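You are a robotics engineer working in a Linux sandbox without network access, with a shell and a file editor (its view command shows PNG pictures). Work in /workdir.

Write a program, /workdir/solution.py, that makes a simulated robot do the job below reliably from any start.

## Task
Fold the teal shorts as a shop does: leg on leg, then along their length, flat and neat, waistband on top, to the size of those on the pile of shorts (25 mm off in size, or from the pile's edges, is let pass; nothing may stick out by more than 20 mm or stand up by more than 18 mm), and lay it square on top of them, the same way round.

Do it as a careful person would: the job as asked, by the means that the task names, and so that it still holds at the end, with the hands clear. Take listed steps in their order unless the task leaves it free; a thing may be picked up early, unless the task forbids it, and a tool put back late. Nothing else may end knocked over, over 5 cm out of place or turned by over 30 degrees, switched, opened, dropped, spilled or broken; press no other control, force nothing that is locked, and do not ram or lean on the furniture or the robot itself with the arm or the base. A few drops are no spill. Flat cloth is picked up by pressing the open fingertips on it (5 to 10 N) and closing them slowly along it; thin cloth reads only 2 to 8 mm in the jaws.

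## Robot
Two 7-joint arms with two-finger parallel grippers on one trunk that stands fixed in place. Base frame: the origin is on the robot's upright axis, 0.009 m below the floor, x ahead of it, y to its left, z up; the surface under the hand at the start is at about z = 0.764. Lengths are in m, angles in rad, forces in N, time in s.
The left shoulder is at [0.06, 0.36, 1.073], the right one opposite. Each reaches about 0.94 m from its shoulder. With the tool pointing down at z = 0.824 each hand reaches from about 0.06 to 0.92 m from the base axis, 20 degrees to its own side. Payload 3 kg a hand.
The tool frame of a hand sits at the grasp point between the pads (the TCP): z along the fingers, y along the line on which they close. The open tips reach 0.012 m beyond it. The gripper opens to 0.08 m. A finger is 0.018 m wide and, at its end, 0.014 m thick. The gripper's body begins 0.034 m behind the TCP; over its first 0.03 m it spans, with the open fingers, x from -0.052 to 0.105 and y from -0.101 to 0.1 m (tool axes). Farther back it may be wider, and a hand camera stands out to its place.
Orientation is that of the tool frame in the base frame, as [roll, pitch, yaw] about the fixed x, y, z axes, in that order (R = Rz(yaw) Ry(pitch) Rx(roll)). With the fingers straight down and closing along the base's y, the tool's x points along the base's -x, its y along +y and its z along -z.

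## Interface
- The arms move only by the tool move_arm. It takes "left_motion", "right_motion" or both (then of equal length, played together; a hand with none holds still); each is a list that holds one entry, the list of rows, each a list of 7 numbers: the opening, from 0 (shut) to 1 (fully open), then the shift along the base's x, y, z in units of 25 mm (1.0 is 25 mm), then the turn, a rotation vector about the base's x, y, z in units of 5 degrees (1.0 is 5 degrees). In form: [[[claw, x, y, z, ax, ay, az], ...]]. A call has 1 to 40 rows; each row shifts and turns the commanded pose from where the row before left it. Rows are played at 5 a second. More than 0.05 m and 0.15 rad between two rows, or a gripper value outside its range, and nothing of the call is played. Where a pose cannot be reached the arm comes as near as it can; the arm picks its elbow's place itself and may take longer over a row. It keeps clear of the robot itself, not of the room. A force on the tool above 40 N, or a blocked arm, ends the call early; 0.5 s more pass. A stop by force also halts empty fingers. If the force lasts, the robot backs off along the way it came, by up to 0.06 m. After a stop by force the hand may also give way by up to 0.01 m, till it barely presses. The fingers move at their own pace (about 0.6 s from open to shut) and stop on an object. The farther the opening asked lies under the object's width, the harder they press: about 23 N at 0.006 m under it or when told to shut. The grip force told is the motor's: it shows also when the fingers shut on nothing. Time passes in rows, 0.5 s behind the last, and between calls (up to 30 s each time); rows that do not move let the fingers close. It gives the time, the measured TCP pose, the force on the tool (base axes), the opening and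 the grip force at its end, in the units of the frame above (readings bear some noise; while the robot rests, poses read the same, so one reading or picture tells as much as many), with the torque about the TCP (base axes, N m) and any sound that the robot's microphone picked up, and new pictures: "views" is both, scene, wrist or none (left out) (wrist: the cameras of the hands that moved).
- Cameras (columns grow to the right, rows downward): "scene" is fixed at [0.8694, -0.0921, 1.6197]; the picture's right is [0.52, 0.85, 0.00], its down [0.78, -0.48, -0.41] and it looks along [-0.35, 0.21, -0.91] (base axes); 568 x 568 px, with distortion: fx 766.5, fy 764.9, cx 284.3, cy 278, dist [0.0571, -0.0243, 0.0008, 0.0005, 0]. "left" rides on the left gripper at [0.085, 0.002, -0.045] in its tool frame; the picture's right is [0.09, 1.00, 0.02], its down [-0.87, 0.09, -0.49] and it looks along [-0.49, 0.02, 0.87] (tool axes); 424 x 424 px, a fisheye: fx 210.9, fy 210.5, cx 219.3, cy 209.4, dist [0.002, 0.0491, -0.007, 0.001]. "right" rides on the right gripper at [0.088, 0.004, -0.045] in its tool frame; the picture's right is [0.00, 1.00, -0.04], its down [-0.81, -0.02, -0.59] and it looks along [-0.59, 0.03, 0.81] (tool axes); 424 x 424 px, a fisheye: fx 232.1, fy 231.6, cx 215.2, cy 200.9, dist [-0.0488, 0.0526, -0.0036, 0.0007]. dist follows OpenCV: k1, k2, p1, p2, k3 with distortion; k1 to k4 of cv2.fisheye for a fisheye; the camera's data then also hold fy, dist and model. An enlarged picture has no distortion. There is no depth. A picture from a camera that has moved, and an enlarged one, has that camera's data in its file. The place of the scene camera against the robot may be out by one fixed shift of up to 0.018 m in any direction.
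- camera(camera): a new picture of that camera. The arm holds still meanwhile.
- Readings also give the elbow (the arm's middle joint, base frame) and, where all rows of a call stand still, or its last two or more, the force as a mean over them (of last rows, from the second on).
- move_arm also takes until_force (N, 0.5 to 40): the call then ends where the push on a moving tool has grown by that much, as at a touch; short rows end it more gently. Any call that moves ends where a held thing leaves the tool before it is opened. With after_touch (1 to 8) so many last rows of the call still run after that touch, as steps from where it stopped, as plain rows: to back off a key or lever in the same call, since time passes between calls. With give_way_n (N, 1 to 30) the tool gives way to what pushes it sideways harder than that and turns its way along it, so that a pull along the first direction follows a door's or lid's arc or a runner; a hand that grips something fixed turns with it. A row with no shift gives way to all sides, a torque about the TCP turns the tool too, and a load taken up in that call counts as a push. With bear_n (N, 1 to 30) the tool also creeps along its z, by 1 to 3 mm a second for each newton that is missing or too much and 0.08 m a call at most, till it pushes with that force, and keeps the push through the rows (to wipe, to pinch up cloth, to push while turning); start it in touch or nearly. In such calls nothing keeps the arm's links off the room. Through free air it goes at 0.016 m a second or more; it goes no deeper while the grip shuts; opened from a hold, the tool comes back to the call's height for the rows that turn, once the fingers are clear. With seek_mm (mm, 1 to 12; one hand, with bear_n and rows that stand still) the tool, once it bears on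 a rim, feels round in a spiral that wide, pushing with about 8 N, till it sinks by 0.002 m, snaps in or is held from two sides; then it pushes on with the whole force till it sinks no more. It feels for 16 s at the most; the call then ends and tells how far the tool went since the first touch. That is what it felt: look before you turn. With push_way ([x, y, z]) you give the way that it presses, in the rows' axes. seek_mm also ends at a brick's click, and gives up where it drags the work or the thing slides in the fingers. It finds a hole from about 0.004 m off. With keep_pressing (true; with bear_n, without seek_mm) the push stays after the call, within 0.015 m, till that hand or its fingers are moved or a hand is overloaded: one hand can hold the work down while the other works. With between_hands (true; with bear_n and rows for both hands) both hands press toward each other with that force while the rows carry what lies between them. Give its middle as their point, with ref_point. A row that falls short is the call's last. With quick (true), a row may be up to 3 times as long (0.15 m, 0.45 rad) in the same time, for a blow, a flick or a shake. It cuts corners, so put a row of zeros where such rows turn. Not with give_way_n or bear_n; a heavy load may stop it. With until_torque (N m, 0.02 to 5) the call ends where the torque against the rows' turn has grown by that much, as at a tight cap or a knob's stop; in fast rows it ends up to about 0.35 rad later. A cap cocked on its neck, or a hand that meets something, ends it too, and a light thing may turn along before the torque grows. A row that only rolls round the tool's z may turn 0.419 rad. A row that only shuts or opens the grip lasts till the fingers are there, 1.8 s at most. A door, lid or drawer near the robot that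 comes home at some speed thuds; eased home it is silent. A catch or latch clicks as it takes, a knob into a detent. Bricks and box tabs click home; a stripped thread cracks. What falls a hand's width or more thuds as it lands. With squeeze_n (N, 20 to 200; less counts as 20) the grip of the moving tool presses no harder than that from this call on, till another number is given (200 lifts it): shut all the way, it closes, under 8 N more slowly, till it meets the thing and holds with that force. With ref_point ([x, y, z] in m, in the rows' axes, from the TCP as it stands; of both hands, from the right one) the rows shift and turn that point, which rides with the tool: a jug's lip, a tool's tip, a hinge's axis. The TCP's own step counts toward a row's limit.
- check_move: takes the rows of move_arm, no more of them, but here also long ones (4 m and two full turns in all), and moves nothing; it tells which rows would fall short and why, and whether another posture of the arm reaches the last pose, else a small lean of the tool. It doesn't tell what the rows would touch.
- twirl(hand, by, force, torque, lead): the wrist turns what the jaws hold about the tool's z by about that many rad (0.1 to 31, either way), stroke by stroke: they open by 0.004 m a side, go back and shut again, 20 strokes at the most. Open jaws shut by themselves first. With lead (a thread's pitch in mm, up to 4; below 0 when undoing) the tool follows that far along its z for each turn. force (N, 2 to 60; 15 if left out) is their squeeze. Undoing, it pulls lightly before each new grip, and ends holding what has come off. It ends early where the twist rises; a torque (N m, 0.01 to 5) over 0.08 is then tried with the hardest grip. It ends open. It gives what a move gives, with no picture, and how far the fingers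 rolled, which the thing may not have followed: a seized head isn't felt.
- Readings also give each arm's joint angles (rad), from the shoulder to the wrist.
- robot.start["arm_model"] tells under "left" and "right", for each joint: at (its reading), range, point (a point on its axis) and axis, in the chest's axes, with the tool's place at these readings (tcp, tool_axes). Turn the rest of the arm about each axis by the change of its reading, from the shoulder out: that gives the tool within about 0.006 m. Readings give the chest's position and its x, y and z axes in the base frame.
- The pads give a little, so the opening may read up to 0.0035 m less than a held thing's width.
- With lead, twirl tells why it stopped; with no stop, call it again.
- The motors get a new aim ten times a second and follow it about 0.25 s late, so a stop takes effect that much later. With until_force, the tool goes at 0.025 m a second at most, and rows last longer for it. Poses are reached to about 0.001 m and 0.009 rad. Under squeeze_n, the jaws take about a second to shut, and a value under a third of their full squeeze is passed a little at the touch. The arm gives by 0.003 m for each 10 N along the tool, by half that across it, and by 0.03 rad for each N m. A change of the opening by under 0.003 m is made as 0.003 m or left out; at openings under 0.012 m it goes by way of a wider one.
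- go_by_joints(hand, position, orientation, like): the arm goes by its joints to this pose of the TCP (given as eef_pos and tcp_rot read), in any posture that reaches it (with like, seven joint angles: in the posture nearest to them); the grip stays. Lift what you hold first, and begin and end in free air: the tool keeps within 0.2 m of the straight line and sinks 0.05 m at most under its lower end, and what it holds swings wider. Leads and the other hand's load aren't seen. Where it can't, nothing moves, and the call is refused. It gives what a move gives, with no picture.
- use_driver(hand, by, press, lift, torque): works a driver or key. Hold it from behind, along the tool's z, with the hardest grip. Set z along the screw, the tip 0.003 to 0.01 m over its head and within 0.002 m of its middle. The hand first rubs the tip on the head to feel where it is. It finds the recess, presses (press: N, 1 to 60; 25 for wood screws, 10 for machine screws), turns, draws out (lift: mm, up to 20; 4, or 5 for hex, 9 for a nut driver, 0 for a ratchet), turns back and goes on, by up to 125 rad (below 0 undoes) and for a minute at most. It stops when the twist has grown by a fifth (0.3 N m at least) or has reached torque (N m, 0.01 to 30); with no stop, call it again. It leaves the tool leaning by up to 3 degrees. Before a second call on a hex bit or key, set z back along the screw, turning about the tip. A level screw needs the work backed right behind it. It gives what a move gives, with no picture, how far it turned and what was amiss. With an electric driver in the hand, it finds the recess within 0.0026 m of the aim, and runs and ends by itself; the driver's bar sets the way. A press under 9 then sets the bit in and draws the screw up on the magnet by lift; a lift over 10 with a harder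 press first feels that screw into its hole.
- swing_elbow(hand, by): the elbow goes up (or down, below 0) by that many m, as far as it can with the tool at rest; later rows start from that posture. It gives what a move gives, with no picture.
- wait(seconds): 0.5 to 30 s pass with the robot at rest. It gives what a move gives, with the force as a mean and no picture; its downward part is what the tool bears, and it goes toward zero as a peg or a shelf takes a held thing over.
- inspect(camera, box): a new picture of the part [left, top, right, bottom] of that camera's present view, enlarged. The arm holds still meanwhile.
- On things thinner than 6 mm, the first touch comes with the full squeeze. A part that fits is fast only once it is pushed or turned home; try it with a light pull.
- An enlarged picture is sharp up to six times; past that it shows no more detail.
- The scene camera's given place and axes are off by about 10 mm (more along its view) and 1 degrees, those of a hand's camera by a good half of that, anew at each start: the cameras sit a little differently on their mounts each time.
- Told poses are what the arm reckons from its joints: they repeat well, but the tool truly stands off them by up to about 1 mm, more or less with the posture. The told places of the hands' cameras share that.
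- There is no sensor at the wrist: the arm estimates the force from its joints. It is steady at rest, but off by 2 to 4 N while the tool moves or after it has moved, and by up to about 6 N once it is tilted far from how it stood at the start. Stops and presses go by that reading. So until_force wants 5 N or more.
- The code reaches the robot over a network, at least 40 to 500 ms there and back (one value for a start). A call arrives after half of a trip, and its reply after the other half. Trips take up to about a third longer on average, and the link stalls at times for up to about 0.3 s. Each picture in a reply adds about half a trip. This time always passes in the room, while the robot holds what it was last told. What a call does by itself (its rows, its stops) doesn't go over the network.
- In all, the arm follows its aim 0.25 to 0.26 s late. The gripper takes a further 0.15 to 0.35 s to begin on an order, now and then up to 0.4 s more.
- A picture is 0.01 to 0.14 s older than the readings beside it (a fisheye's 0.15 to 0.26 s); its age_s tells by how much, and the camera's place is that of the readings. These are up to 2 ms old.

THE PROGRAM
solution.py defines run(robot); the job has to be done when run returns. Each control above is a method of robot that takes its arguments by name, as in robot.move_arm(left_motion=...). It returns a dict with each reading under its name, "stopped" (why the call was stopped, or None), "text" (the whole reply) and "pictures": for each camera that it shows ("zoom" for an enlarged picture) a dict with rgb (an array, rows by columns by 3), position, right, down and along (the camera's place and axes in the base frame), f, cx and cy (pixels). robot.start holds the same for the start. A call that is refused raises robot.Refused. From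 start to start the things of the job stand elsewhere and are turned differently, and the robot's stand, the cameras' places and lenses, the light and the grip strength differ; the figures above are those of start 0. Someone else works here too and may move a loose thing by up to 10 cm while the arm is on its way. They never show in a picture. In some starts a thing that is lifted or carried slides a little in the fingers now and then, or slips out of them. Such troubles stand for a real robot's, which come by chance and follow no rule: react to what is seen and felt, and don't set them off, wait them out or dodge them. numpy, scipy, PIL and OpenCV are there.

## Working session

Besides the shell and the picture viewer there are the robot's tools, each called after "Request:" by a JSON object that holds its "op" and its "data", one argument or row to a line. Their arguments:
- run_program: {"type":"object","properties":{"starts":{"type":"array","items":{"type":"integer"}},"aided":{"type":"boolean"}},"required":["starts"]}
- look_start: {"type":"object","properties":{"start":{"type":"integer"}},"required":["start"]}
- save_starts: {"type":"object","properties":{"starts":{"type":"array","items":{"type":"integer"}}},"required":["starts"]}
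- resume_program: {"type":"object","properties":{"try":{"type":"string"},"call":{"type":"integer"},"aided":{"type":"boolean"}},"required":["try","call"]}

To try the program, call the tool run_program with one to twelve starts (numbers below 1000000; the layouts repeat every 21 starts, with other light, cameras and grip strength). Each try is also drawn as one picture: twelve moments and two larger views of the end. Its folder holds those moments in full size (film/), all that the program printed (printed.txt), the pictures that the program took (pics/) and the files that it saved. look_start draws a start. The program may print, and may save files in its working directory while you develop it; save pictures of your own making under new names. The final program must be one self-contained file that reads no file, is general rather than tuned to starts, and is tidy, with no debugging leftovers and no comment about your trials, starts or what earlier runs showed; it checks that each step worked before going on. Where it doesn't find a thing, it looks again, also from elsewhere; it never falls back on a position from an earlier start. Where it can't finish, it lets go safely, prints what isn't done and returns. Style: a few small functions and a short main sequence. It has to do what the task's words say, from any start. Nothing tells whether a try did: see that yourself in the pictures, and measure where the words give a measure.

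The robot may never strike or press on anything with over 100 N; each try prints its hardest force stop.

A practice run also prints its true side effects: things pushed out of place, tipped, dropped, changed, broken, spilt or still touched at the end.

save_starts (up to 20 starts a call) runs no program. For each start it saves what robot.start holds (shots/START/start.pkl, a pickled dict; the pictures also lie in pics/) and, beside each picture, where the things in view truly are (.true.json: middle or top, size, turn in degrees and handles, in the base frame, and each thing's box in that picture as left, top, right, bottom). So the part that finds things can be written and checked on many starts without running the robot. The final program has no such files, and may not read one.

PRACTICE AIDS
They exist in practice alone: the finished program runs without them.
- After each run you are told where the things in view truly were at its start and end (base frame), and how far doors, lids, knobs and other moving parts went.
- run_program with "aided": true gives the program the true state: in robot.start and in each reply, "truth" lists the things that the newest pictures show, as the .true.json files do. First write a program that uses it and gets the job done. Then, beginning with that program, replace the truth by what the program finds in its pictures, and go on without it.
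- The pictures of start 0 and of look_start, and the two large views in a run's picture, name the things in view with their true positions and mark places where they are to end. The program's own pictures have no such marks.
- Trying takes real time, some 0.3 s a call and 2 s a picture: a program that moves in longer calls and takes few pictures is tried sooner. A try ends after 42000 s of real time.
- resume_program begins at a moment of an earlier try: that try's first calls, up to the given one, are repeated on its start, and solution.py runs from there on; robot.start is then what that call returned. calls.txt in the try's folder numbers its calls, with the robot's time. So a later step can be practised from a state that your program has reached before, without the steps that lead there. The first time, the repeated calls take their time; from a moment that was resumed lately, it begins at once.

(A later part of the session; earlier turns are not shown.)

View /workdir/view/a.jpg

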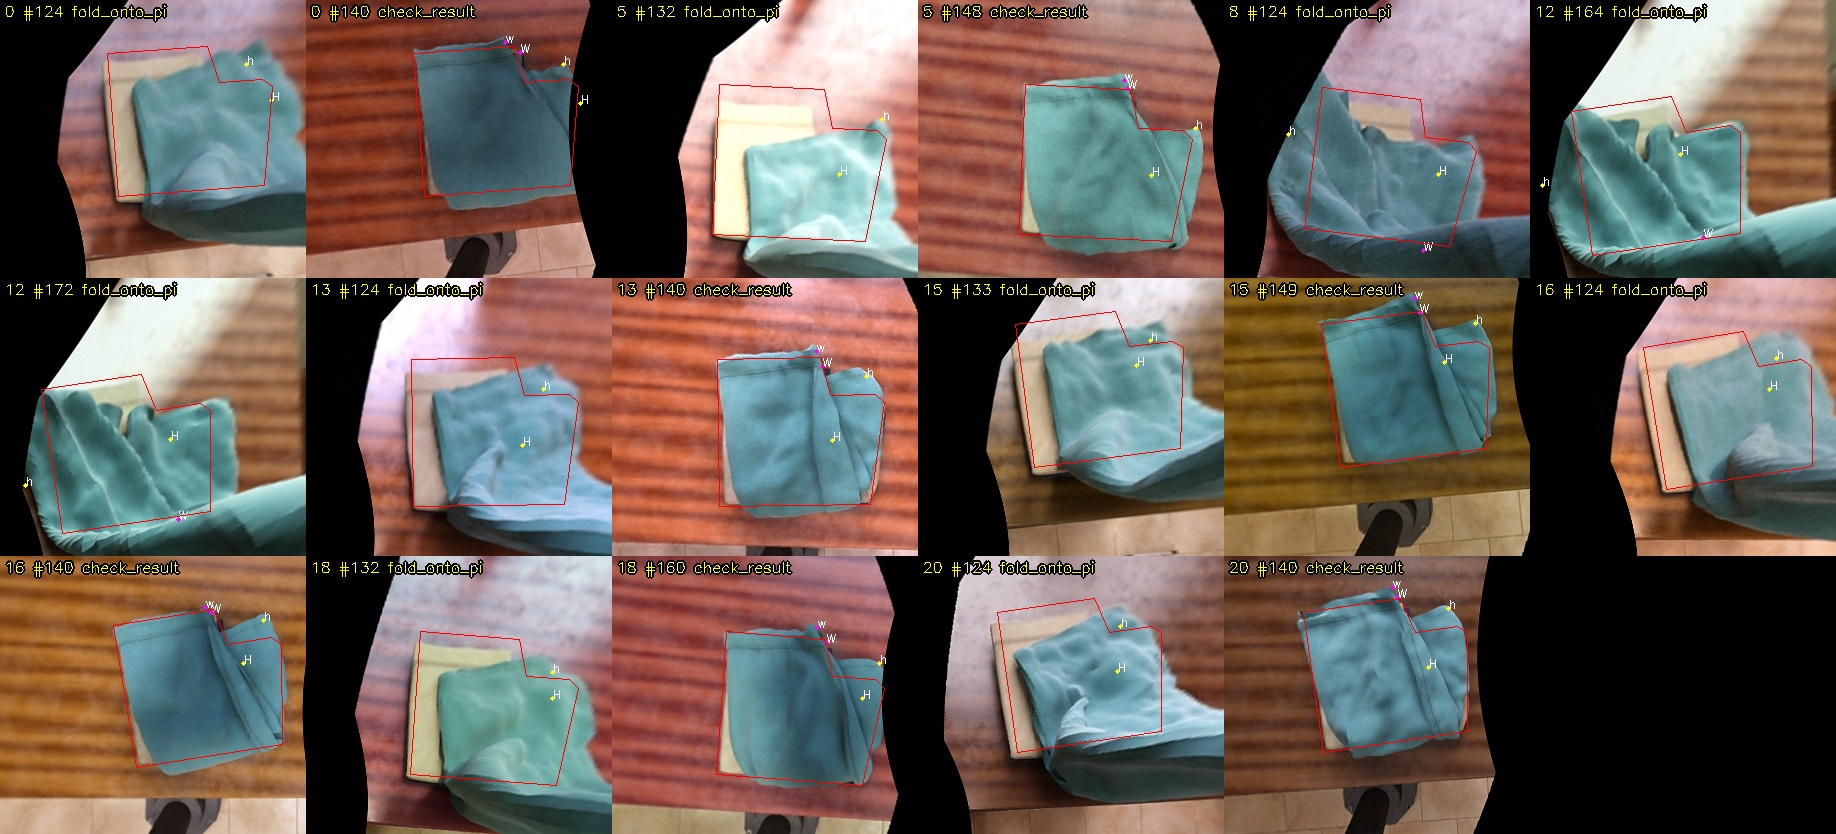

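View /workdir/view/b.jpg

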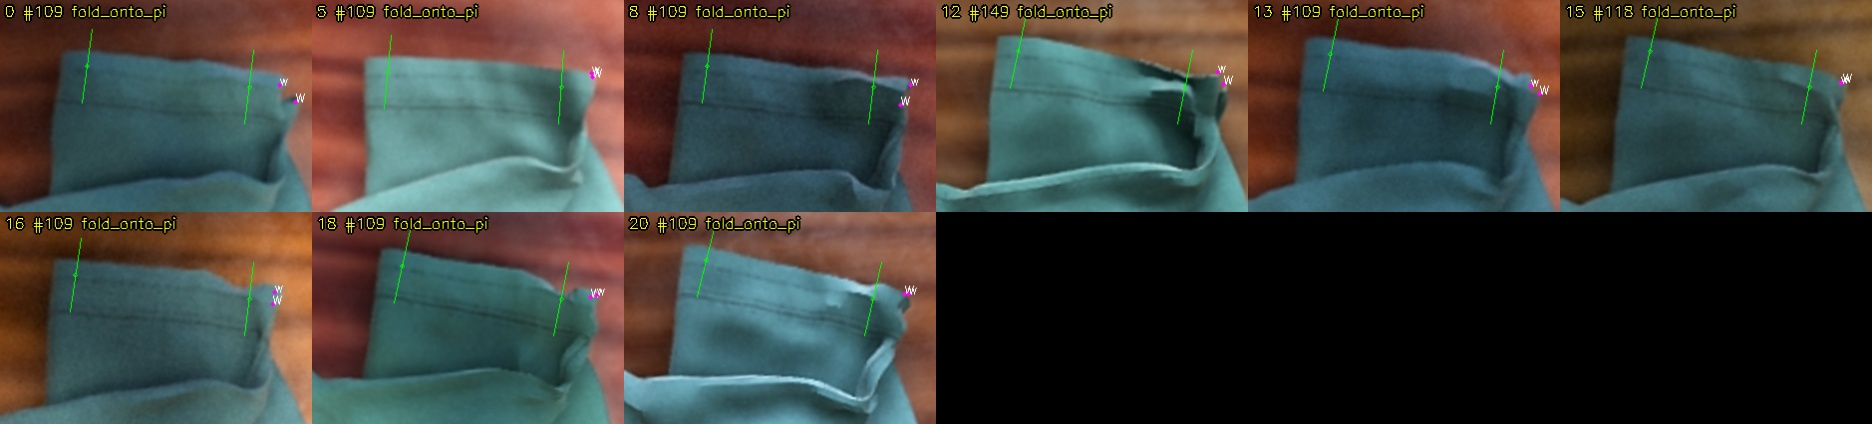

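```bash
cd /workdir && wc -l src/*.py && cat src/a_head.py
```

```text
  235 src/a_head.py
  143 src/b_arms.py
  454 src/c_job.py
   20 src/exp.py
   63 src/exp_fold.py
   11 src/restore.py
   41 src/z_dev.py
  967 total
"""Fold the teal shorts and lay them on the pile of folded shorts."""
import re
from contextlib import suppress

import cv2
import numpy as np
from scipy.ndimage import distance_transform_edt, map_coordinates
from scipy.optimize import minimize
from scipy.spatial.transform import Rotation

HANDS = ("left", "right")
OTHER = {"left": "right", "right": "left"}
SIDE = {"left": 1, "right": -1}
X, Y, Z = np.eye(3)
ATTEMPTS = 8
NOMINAL_TABLE = 0.76  # only for the first look; the table is then felt
BOTH_LEGS = 0.004  # least opening with both waist corners in the jaws
DOWN = Rotation.from_matrix([[-1, 0, 0], [0, 1, 0], [0, 0, -1]])

# Top views are maps of the table: rows run along x, columns along y.
MAP_ORIGIN, MAP_CELL, MAP_SHAPE = np.array([0.24, -0.66]), 0.003, (300, 500)

# Outline of folded shorts: along the centre fold towards the waistband, and to the left.
FOLDED = np.array([[0, 0], [0.265, 0], [0.265, -0.185], [0.197, -0.203],
                   [0.197, -0.283], [0.182, -0.3], [0, -0.272]])
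# Outline of open shorts from the middle of the waistband, in the same directions.
HALF = np.array([[0, -0.183], [-0.04, -0.187], [-0.15, -0.22], [-0.28, -0.25],
                 [-0.44, -0.29], [-0.47, -0.04], [-0.31, -0.02], [-0.28, -0.003]])
OPEN = np.r_[HALF, HALF[::-1] * [1, -1]]
BOUNDS = np.array([FOLDED.min(axis=0), FOLDED.max(axis=0)])
HEM_EDGE = -0.291  # where the legs' right edge is to touch down
PILE_MIDDLE, PILE_HEIGHT = np.array([0.13, -0.14]), 0.031


class Trouble(Exception):
    """A step has not worked."""


class FellShort(Trouble):
    """An arm has not reached the pose of a row."""

    def __init__(self, row):
        super().__init__("a pose is out of reach")
        self.row = row


# ---------------------------------------------------------------- geometry

def unit(v):
    return np.asarray(v, float) / (np.linalg.norm(v) + 1e-12)


def heading(degrees):
    return np.array([np.cos(np.radians(degrees)), np.sin(np.radians(degrees)), 0])


def bearing(v):
    return np.degrees(np.arctan2(v[1], v[0]))


def at(xy, z):
    return np.array([xy[0], xy[1], z])


def tool(yaw, lean=0, towards=0):
    """Fingers down, turned by yaw, their tips leaning towards a bearing (degrees)."""
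    tilt = Rotation.from_rotvec(np.radians(lean) * heading(towards - 90))
    return tilt * Rotation.from_euler("z", yaw, degrees=True) * DOWN


def placed(points, pose):
    """Plane points after a pose (x, y, turn in degrees, scale)."""
    axes = np.array([heading(pose[2])[:2], heading(pose[2] + 90)[:2]])
    return np.asarray(pose[:2]) + pose[3] * np.asarray(points) @ axes


def unplaced(points, pose):
    """The inverse of placed."""
    return placed(np.subtract(points, pose[:2]), (0, 0, -pose[2], 1 / pose[3]))


def along_edges(polygon, spacing=0.006):
    """Points along a clockwise polygon and the inward normal at each."""
    points, normals = [], []
    for a, b in zip(polygon, np.roll(polygon, -1, axis=0)):
        count = max(1, int(np.linalg.norm(b - a) / spacing))
        points += [a + (b - a) * (k + 0.5) / count for k in range(count)]
        normals += [unit(b - a)[::-1] * [1, -1]] * count
    return np.array(points), np.array(normals)


def refined(pose, cost):
    """The pose of least cost near a first guess."""
    simplex = [pose, *pose + np.diag([0.005, 0.005, 2, 0.02])]
    return minimize(cost, pose, method="Nelder-Mead", options={"initial_simplex": simplex, "maxfev": 150}).x


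# ---------------------------------------------------------------- seeing

def project(picture, points):
    """Pixels at which points of the base frame show in a hand camera's picture."""
    offset = np.asarray(points, float) - picture["position"]
    x, y, z = (offset @ picture[axis] for axis in ("right", "down", "along"))
    radius = np.hypot(x, y) + 1e-9
    angle = np.arctan2(radius, z)
    stretch = angle * np.polyval([*picture["dist"][::-1], 1], angle ** 2) / radius
    pixels = np.stack([x * stretch * picture["f"] + picture["cx"],
                       y * stretch * picture["fy"] + picture["cy"]], axis=-1)
    return np.where(angle[..., None] < 1.05, pixels, -99).astype(np.float32)


def level(z):
    """The map's points at height z."""
    xy = MAP_ORIGIN + np.moveaxis(np.indices(MAP_SHAPE), 0, -1) * MAP_CELL
    return np.dstack([xy, np.full(MAP_SHAPE, z)])


def colours(picture, grid):
    """Log colours that a picture shows at a grid of points, and where they are known."""
    pixels = project(picture, grid)
    rgb = cv2.GaussianBlur(np.asarray(picture["rgb"], np.float32), (0, 0), 0.7)
    known = ((pixels > 2) & (pixels < np.array(rgb.shape[1::-1]) - 3)).all(axis=-1)
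    view = cv2.remap(rgb, pixels, None, cv2.INTER_LINEAR)
    return np.log(view + 12), known & (view.max(axis=-1) > 8)


def sample(image, xy, beyond=0):
    cells = np.moveaxis((np.asarray(xy)[..., :2] - MAP_ORIGIN) / MAP_CELL, -1, 0)
    return map_coordinates(np.asarray(image, np.float32), cells, order=1, cval=beyond)


def slip_between(pictures, point):
    """How far the things around a point seem moved from one picture to another, and how alike they look."""
    grid = point + 0.001 * np.dstack([*np.indices((181, 181)) - 90, np.zeros((181, 181))])
    views = [colours(picture, grid)[0] for picture in pictures]
    first, second = (view - cv2.GaussianBlur(view, (0, 0), 8) for view in views)
    score = cv2.matchTemplate(second, first[40:-40, 40:-40], cv2.TM_CCOEFF_NORMED)
    return 0.001 * at(np.subtract(np.unravel_index(score.argmax(), score.shape), 40), 0), score.max()


def paling(picture, z, blur):
    """Maps of how sharply the view grows paler along x and along y, each within 1."""
    view, known = colours(picture, level(z))
    slopes = np.array(np.gradient(cv2.GaussianBlur(view @ [-0.5, 1, 0.5], (0, 0), blur)))
    known = cv2.erode(known.astype(np.uint8), np.ones((11, 11)))
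    return (known * slopes / (np.hypot(*slopes) + 0.08 / blur)).astype(np.float32)


def edge_fit(slopes, points, normals, pose):
    """How well an outline at a pose lies on edges that are paler inside."""
    where, inward = placed(points, pose), placed(normals, (0, 0, pose[2], 1))
    return np.mean(sum(sample(slopes[k], where) * inward[:, k] for k in (0, 1)))


def find_pile(picture, z):
    """Pose of the folded outline in a picture, and the quality of the fit."""
    points, normals = along_edges(FOLDED)
    coarse, fine = paling(picture, z, 2.0), paling(picture, z, 0.8)
    guesses = []
    for turn in range(-44, 45, 4):
        where, inward = placed(points, (0, 0, turn, 1)), placed(normals, (0, 0, turn, 1))
        cells = np.round((where - where.min(axis=0)) / MAP_CELL).astype(int)
        stencil = np.zeros((*cells.max(axis=0) + 1, 2), np.float32)
        stencil[tuple(cells.T)] = inward
        score = cv2.matchTemplate(np.dstack(coarse), stencil, cv2.TM_CCORR)
        corner = MAP_ORIGIN + MAP_CELL * np.array(np.unravel_index(score.argmax(), score.shape))
        guesses.append((score.max(), *corner - where.min(axis=0), turn, 1))
    pose = refined(max(guesses)[1:], lambda p: -edge_fit(coarse, points, normals, p))
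    pose = refined(pose, lambda p: -edge_fit(fine, points, normals, p))
    return pose, edge_fit(fine, points, normals, pose)


def find_table_edge(picture, z):
    """The table's near edge as x = offset + slope * y, and its contrast."""
    view, known = colours(picture, level(z))
    tones = np.moveaxis(view @ [[0.3, -2, 0], [0.4, 2, -1], [0.3, 0, 1]], -1, 0)
    xs = np.arange(0.3, 0.62, MAP_CELL)
    ys = picture["position"][1] + np.arange(-0.3, 0.3, 0.006)
    lines = []
    for slope in np.arange(-0.2, 0.201, 0.01):
        where = np.dstack(np.broadcast_arrays(xs[:, None] + slope * (ys - ys.mean()), ys))
        strip = np.where(sample(known, where) > 0.99, [sample(tone, where) for tone in tones], np.nan)
        steps = [np.nan_to_num(np.roll(strip, k, axis=1) - np.roll(strip, -k, axis=1)) for k in (1, 3, 6)]
        contrast = np.sqrt(np.linalg.norm(steps, axis=1).min(axis=0)).mean(axis=1)[6:-6]
        lines.append((contrast.max(), xs[6 + contrast.argmax()] - slope * ys.mean(), slope))
    contrast, offset, slope = max(lines)
    return (offset, slope), contrast


def teal_patch(picture, grid):
    """Which points of a grid show the picture's largest teal patch."""
    view, known = colours(picture, grid)
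    green, blue = view[..., 1] - view[..., 0], view[..., 2] - view[..., 1]
    hue = known & (green + blue > 0.03) & (blue < 0.8 * green + 0.1)
    sure = hue & (green > 0.12)
    if sure.sum() < 100:
        return np.zeros_like(sure)
    teal = (hue & (green > max(0.04, np.median(green[sure]) - 0.26))).astype(np.uint8)
    teal = cv2.morphologyEx(teal, cv2.MORPH_OPEN, cv2.getStructuringElement(cv2.MORPH_CROSS, (3, 3)))
    teal = cv2.morphologyEx(teal, cv2.MORPH_CLOSE, np.ones((3, 3)))
    patches = cv2.findContours(teal, cv2.RETR_EXTERNAL, cv2.CHAIN_APPROX_NONE)[0]
    return cv2.drawContours(0 * teal, sorted(patches, key=cv2.contourArea)[-1:], -1, 1, -1) > 0


def points_of(mask):
    return MAP_ORIGIN + np.argwhere(mask) * MAP_CELL


def corner(cloth, towards, depth):
    """The point that lies by depth inside the cloth's outermost corner towards a bearing."""
    tip = cloth[(cloth @ heading(towards)[:2]).argmax()]
    around = cloth[np.linalg.norm(cloth - tip, axis=1) < 0.045]
    return tip + depth * unit(around.mean(axis=0) - tip)


def outside(mask):
    """Map of the distance to a patch's outline, below zero inside it."""
    return MAP_CELL * np.where(mask, 0.5 - distance_transform_edt(mask), distance_transform_edt(~mask) - 0.5)


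def find_open_shorts(mask, edge):
    """Pose of the waistband's middle if the shorts lie open with it far from the robot."""
    cloth, distance = points_of(mask), outside(mask)
    left, right = corner(cloth, 35, 0), corner(cloth, -35, 0)
    pose = (*(left + right) / 2, bearing(left - right) - 90, 1)
    points = along_edges(OPEN)[0]
    points = points[placed(points, pose)[:, 0] > edge + 0.035]

    def errors(pose):
        return abs(sample(distance, placed(points, (*pose[:3], np.clip(pose[3], 0.93, 1.07))), beyond=1))
    if len(points) < 100:
        return None
    pose = refined(pose, lambda p: np.minimum(errors(p), 0.03).mean())
    print("open", pose[3], np.percentile(errors(pose), [50, 90, 100]))  # DEV
    return pose if np.percentile(errors(pose), 90) < 0.018 else None
```

```bash
cd /workdir && cat src/b_arms.py src/z_dev.py
```

```text
# ---------------------------------------------------------------- moving

def shoulder(hand):
    return np.array([0.06, 0.36 * SIDE[hand], 1.073])


def overreach(hand, position, pointing):
    """How much farther than it should the wrist stands from the shoulder, with the fingers pointing so."""
    offset = position - 0.21 * pointing - shoulder(hand)
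    along, across = np.sum(offset * pointing, axis=-1), np.linalg.norm(np.cross(offset, pointing), axis=-1)
    return np.maximum(np.hypot(along, across - 0.088) - 0.705, 0)


def reaching(hand, position, yaw):
    """A pose at a position, leaning away from the shoulder no more than the reach asks."""
    offset = position - shoulder(hand)
    leans = np.radians(np.arange(76))[:, None]
    beyond = overreach(hand, position, np.sin(leans) * heading(bearing(offset)) - np.cos(leans) * Z)
    return position - beyond.min() * unit(offset), tool(yaw, beyond.argmin(), bearing(offset))


def tip_drop(rotation, opening):
    """How far the lowest fingertip corner lies under the TCP."""
    return np.abs(rotation.as_matrix()[2]) @ [0.009, 0.04 * opening + 0.014, 0.012]


class Arms:
    """The two arms, their last readings and what is known of the table that they work on."""

    def __init__(self, robot):
        self.robot, self.reading = robot, robot.start
        self.opening = dict.fromkeys(HANDS, 1.0)
        self.camera_error = dict.fromkeys(HANDS, 0 * X)
        self.holding = set()
        self.table = self.edge = self.pile = None

    def position(self, hand):
        return np.array(self.reading[hand + "_eef_pos"])

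    def rotation(self, hand):
        return Rotation.from_euler("xyz", self.reading[hand + "_tcp_rot"])

    def width(self, hand):
        return self.reading[hand + "_width"]

    def span(self):
        return np.linalg.norm(self.position("left") - self.position("right"))

    def shifted(self, hands, shift):
        return {hand: (self.position(hand) + shift, self.rotation(hand)) for hand in hands}

    def over(self, hand, xy, height, yaw=0):
        return {hand: reaching(hand, at(xy, self.table + height), yaw)}

    def picture(self, hand):
        picture = self.robot.camera(camera=hand)["pictures"][hand]
        return {**picture, "position": picture["position"] - self.rotation(hand).apply(self.camera_error[hand])}

    def shorts(self, hand, height=0.01):
        """Map of the teal shorts as a hand's camera sees them now."""
        mask = teal_patch(self.picture(hand), level(self.table + height))
        if mask.sum() < 300:
            raise Trouble("the shorts are not in sight")
        return mask

    def rows(self, ways, step):
        """Motion rows through waypoints, each {hand: (position, rotation)}, and the count of rows up to each."""
        poses = self.shifted({hand for way in ways for hand in way}, 0)
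        rows, counts = {hand: [] for hand in poses}, []
        for way in ways:
            goals = poses | way
            legs = {hand: np.r_[(goals[hand][0] - position) / 0.025,
                                (goals[hand][1] * rotation.inv()).as_rotvec(degrees=True) / 5]
                    for hand, (position, rotation) in poses.items()}
            count = 1 + int(max(max(np.linalg.norm(leg[:3]) * 0.025 / step, np.linalg.norm(leg[3:]) / 1.68)
                                for leg in legs.values()))
            for hand, leg in legs.items():
                rows[hand] += [[self.opening[hand], *(leg / count).tolist()]] * count
            poses = goals
            counts.append(count)
        return rows, np.cumsum(counts)

    def play(self, rows, may_touch=False, **options):
        """Play each hand's rows. Tells whether a touch ended them, where that is allowed."""
        for first in range(0, max(map(len, rows.values())), 40):
            motions = {hand + "_motion": [part[first:first + 40]] for hand, part in rows.items()}
            self.reading = self.robot.move_arm(**motions, **options)
            lost = {hand for hand in self.holding if self.width(hand) < 0.0008}
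            self.holding -= lost
            if lost:
                raise Trouble("the cloth slipped out of the fingers")
            if self.reading["stopped"] and may_touch:
                return True
            if self.reading["stopped"]:
                raise Trouble(self.reading["stopped"])
            short = re.search(r"out of reach.*?row (\d+)", self.reading["text"])
            if short:
                raise FellShort(first + int(short[1]))
        return False

    def move(self, *ways, step=0.048, **options):
        """Go through waypoints, or close by where one is just out of reach. Tells whether a touch ended that."""
        rows, ends = self.rows(ways, step)
        try:
            return self.play(rows, **options)
        except FellShort as short:
            missed, *rest = ways[np.searchsorted(ends, short.row):]
            if any(np.linalg.norm(self.position(hand) - goal) > 0.05 for hand, (goal, _) in missed.items()):
                raise
        return bool(rest) and self.move(*rest, step=step, **options)

    def grip(self, hands, opening):
        self.opening.update(dict.fromkeys(hands, opening))
        self.holding -= set(hands)
        self.move(self.shifted(hands, 0), may_touch=True)

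    def let_go(self, hands, opening=0.5):
        self.grip(hands, opening)
        self.move({hand: (reaching(hand, position, 0)[0], rotation)
                   for hand, (position, rotation) in self.shifted(hands, 0.1 * Z).items()})

    def pinch(self, poses, opening, inward=0 * X, base=0.0):
        """Set the open fingertips down on the cloth and close them slowly along it. Tells whether all hold.

        At an edge, the finger on its inward side keeps its place, so that the layers stay level.
        """
        self.opening.update(dict.fromkeys(poses, opening))

        def above(height):
            return {hand: (at(position, self.table + base + tip_drop(rotation, opening) + height), rotation)
                    for hand, (position, rotation) in poses.items()}
        self.move(above(0.1), above(0.025))
        self.move(above(0.001), step=0.006, until_force=20, may_touch=True)
        openings = np.linspace(opening, 0.16, 7)[1:]
        shift = inward * (0.04 * opening - 0.004) / 0.025 / len(openings)
        rows = [[width, *(shift * (k > 0)).tolist(), 0, 0, 0] for k, width in enumerate([*openings.tolist(), 0])]
        self.play(dict.fromkeys(poses, rows), may_touch=True)
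        self.grip(poses, 0)
        self.move(self.shifted(poses, 0.015 * Z), step=0.005, may_touch=True)
        self.holding |= {hand for hand in poses if self.width(hand) > 0.0015}
        return set(poses) <= self.holding

# ================= development wrapper
import os as _os, time as _time, pickle as _pickle, traceback as _tb, sys as _sys
START=int(_os.getcwd().split('start')[-1].split('_')[0]) if 'start' in _os.getcwd() else 0
_EV=[]; LIMIT=3300
def LOG(*a):
    with open('log.txt','a') as f: f.write(' '.join(str(np.round(x,3).tolist()) if isinstance(x,(np.ndarray,float)) else str(x) for x in a)+'\n')
print=LOG
class _Proxy:
    def __init__(s,r):
        s.r=r; s.start=r.start; s.Refused=r.Refused; s.t0=_time.time(); s.n=0; s.truth={}
        if 'left_eef_pos' not in s.start: s.start=r.wait(seconds=0.5)
    def __getattr__(s,name):
        def call(**kw):
            who='/'.join([f.name for f in _tb.extract_stack()[:-1] if f.filename==_tb.extract_stack()[-1].filename and f.name not in('run','move','play','picture','_p','shorts','look_down','go','<dictcomp>')][-3:])
            if _time.time()-s.t0>LIMIT and ('spread' in who or 'afresh' in who): raise TimeoutError()
            try: r=getattr(s.r,name)(**kw)
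            except s.r.Refused as e: LOG('REFUSED',name,who,str(e)[:200]); raise
            s.n+=1
            if r.get('pictures'): s.truth={t['name'].split()[-2]:t for t in r.get('truth',[]) if len(t['name'].split())>1}
            if 'left_eef_pos' in r:
                extra=[l for l in r['text'].split('\n') if not l.startswith(('left_','right_','t:','chest','stop','left joints','right joints'))]
                LOG(f"#{s.n} {_time.time()-s.t0:.0f}|{r['t']:.0f} {who}",*[f"{h[0]}({' '.join('%.3f'%v for v in r[h+'_eef_pos'])}) F{np.linalg.norm(r[h+'_contact_force']):.0f} w{r[h+'_width']*1e3:.1f}" for h in HANDS],(r['stopped'] or '')[:160],str(extra)[:260] if extra else '')
                _EV.append(('read',s.n,who,{k:v for k,v in r.items() if k.startswith(('left_','right_'))}))
            for c,p in (r.get('pictures') or {}).items():
                _EV.append(('pic',s.n,who,c,dict(p,position=p['position']-_A.rotation(c).apply(_A.camera_error[c])) if c in HANDS else dict(p),s.truth))
            return r
        return call
_pinch=Arms.pinch
def _p(self,poses,*a,**k):
    _EV.append(('pinch',{h:(p,R.as_matrix()) for h,(p,R) in poses.items()})); return _pinch(self,poses,*a,**k)
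Arms.pinch=_p
_init=Arms.__init__
def _i(self,*a):
    global _A; _A=self; _init(self,*a)
Arms.__init__=_i
_run=run
def run(robot):
    try: _run(_Proxy(robot))
    except Exception as e: LOG('EXC',[(f.name,f.lineno) for f in _tb.extract_tb(e.__traceback__)][1:],repr(e))
    _pickle.dump(dict(ev=_EV,table=_A.table,edge=_A.edge,pile=_A.pile,cam=_A.camera_error),open('ev.pkl','wb'))
```

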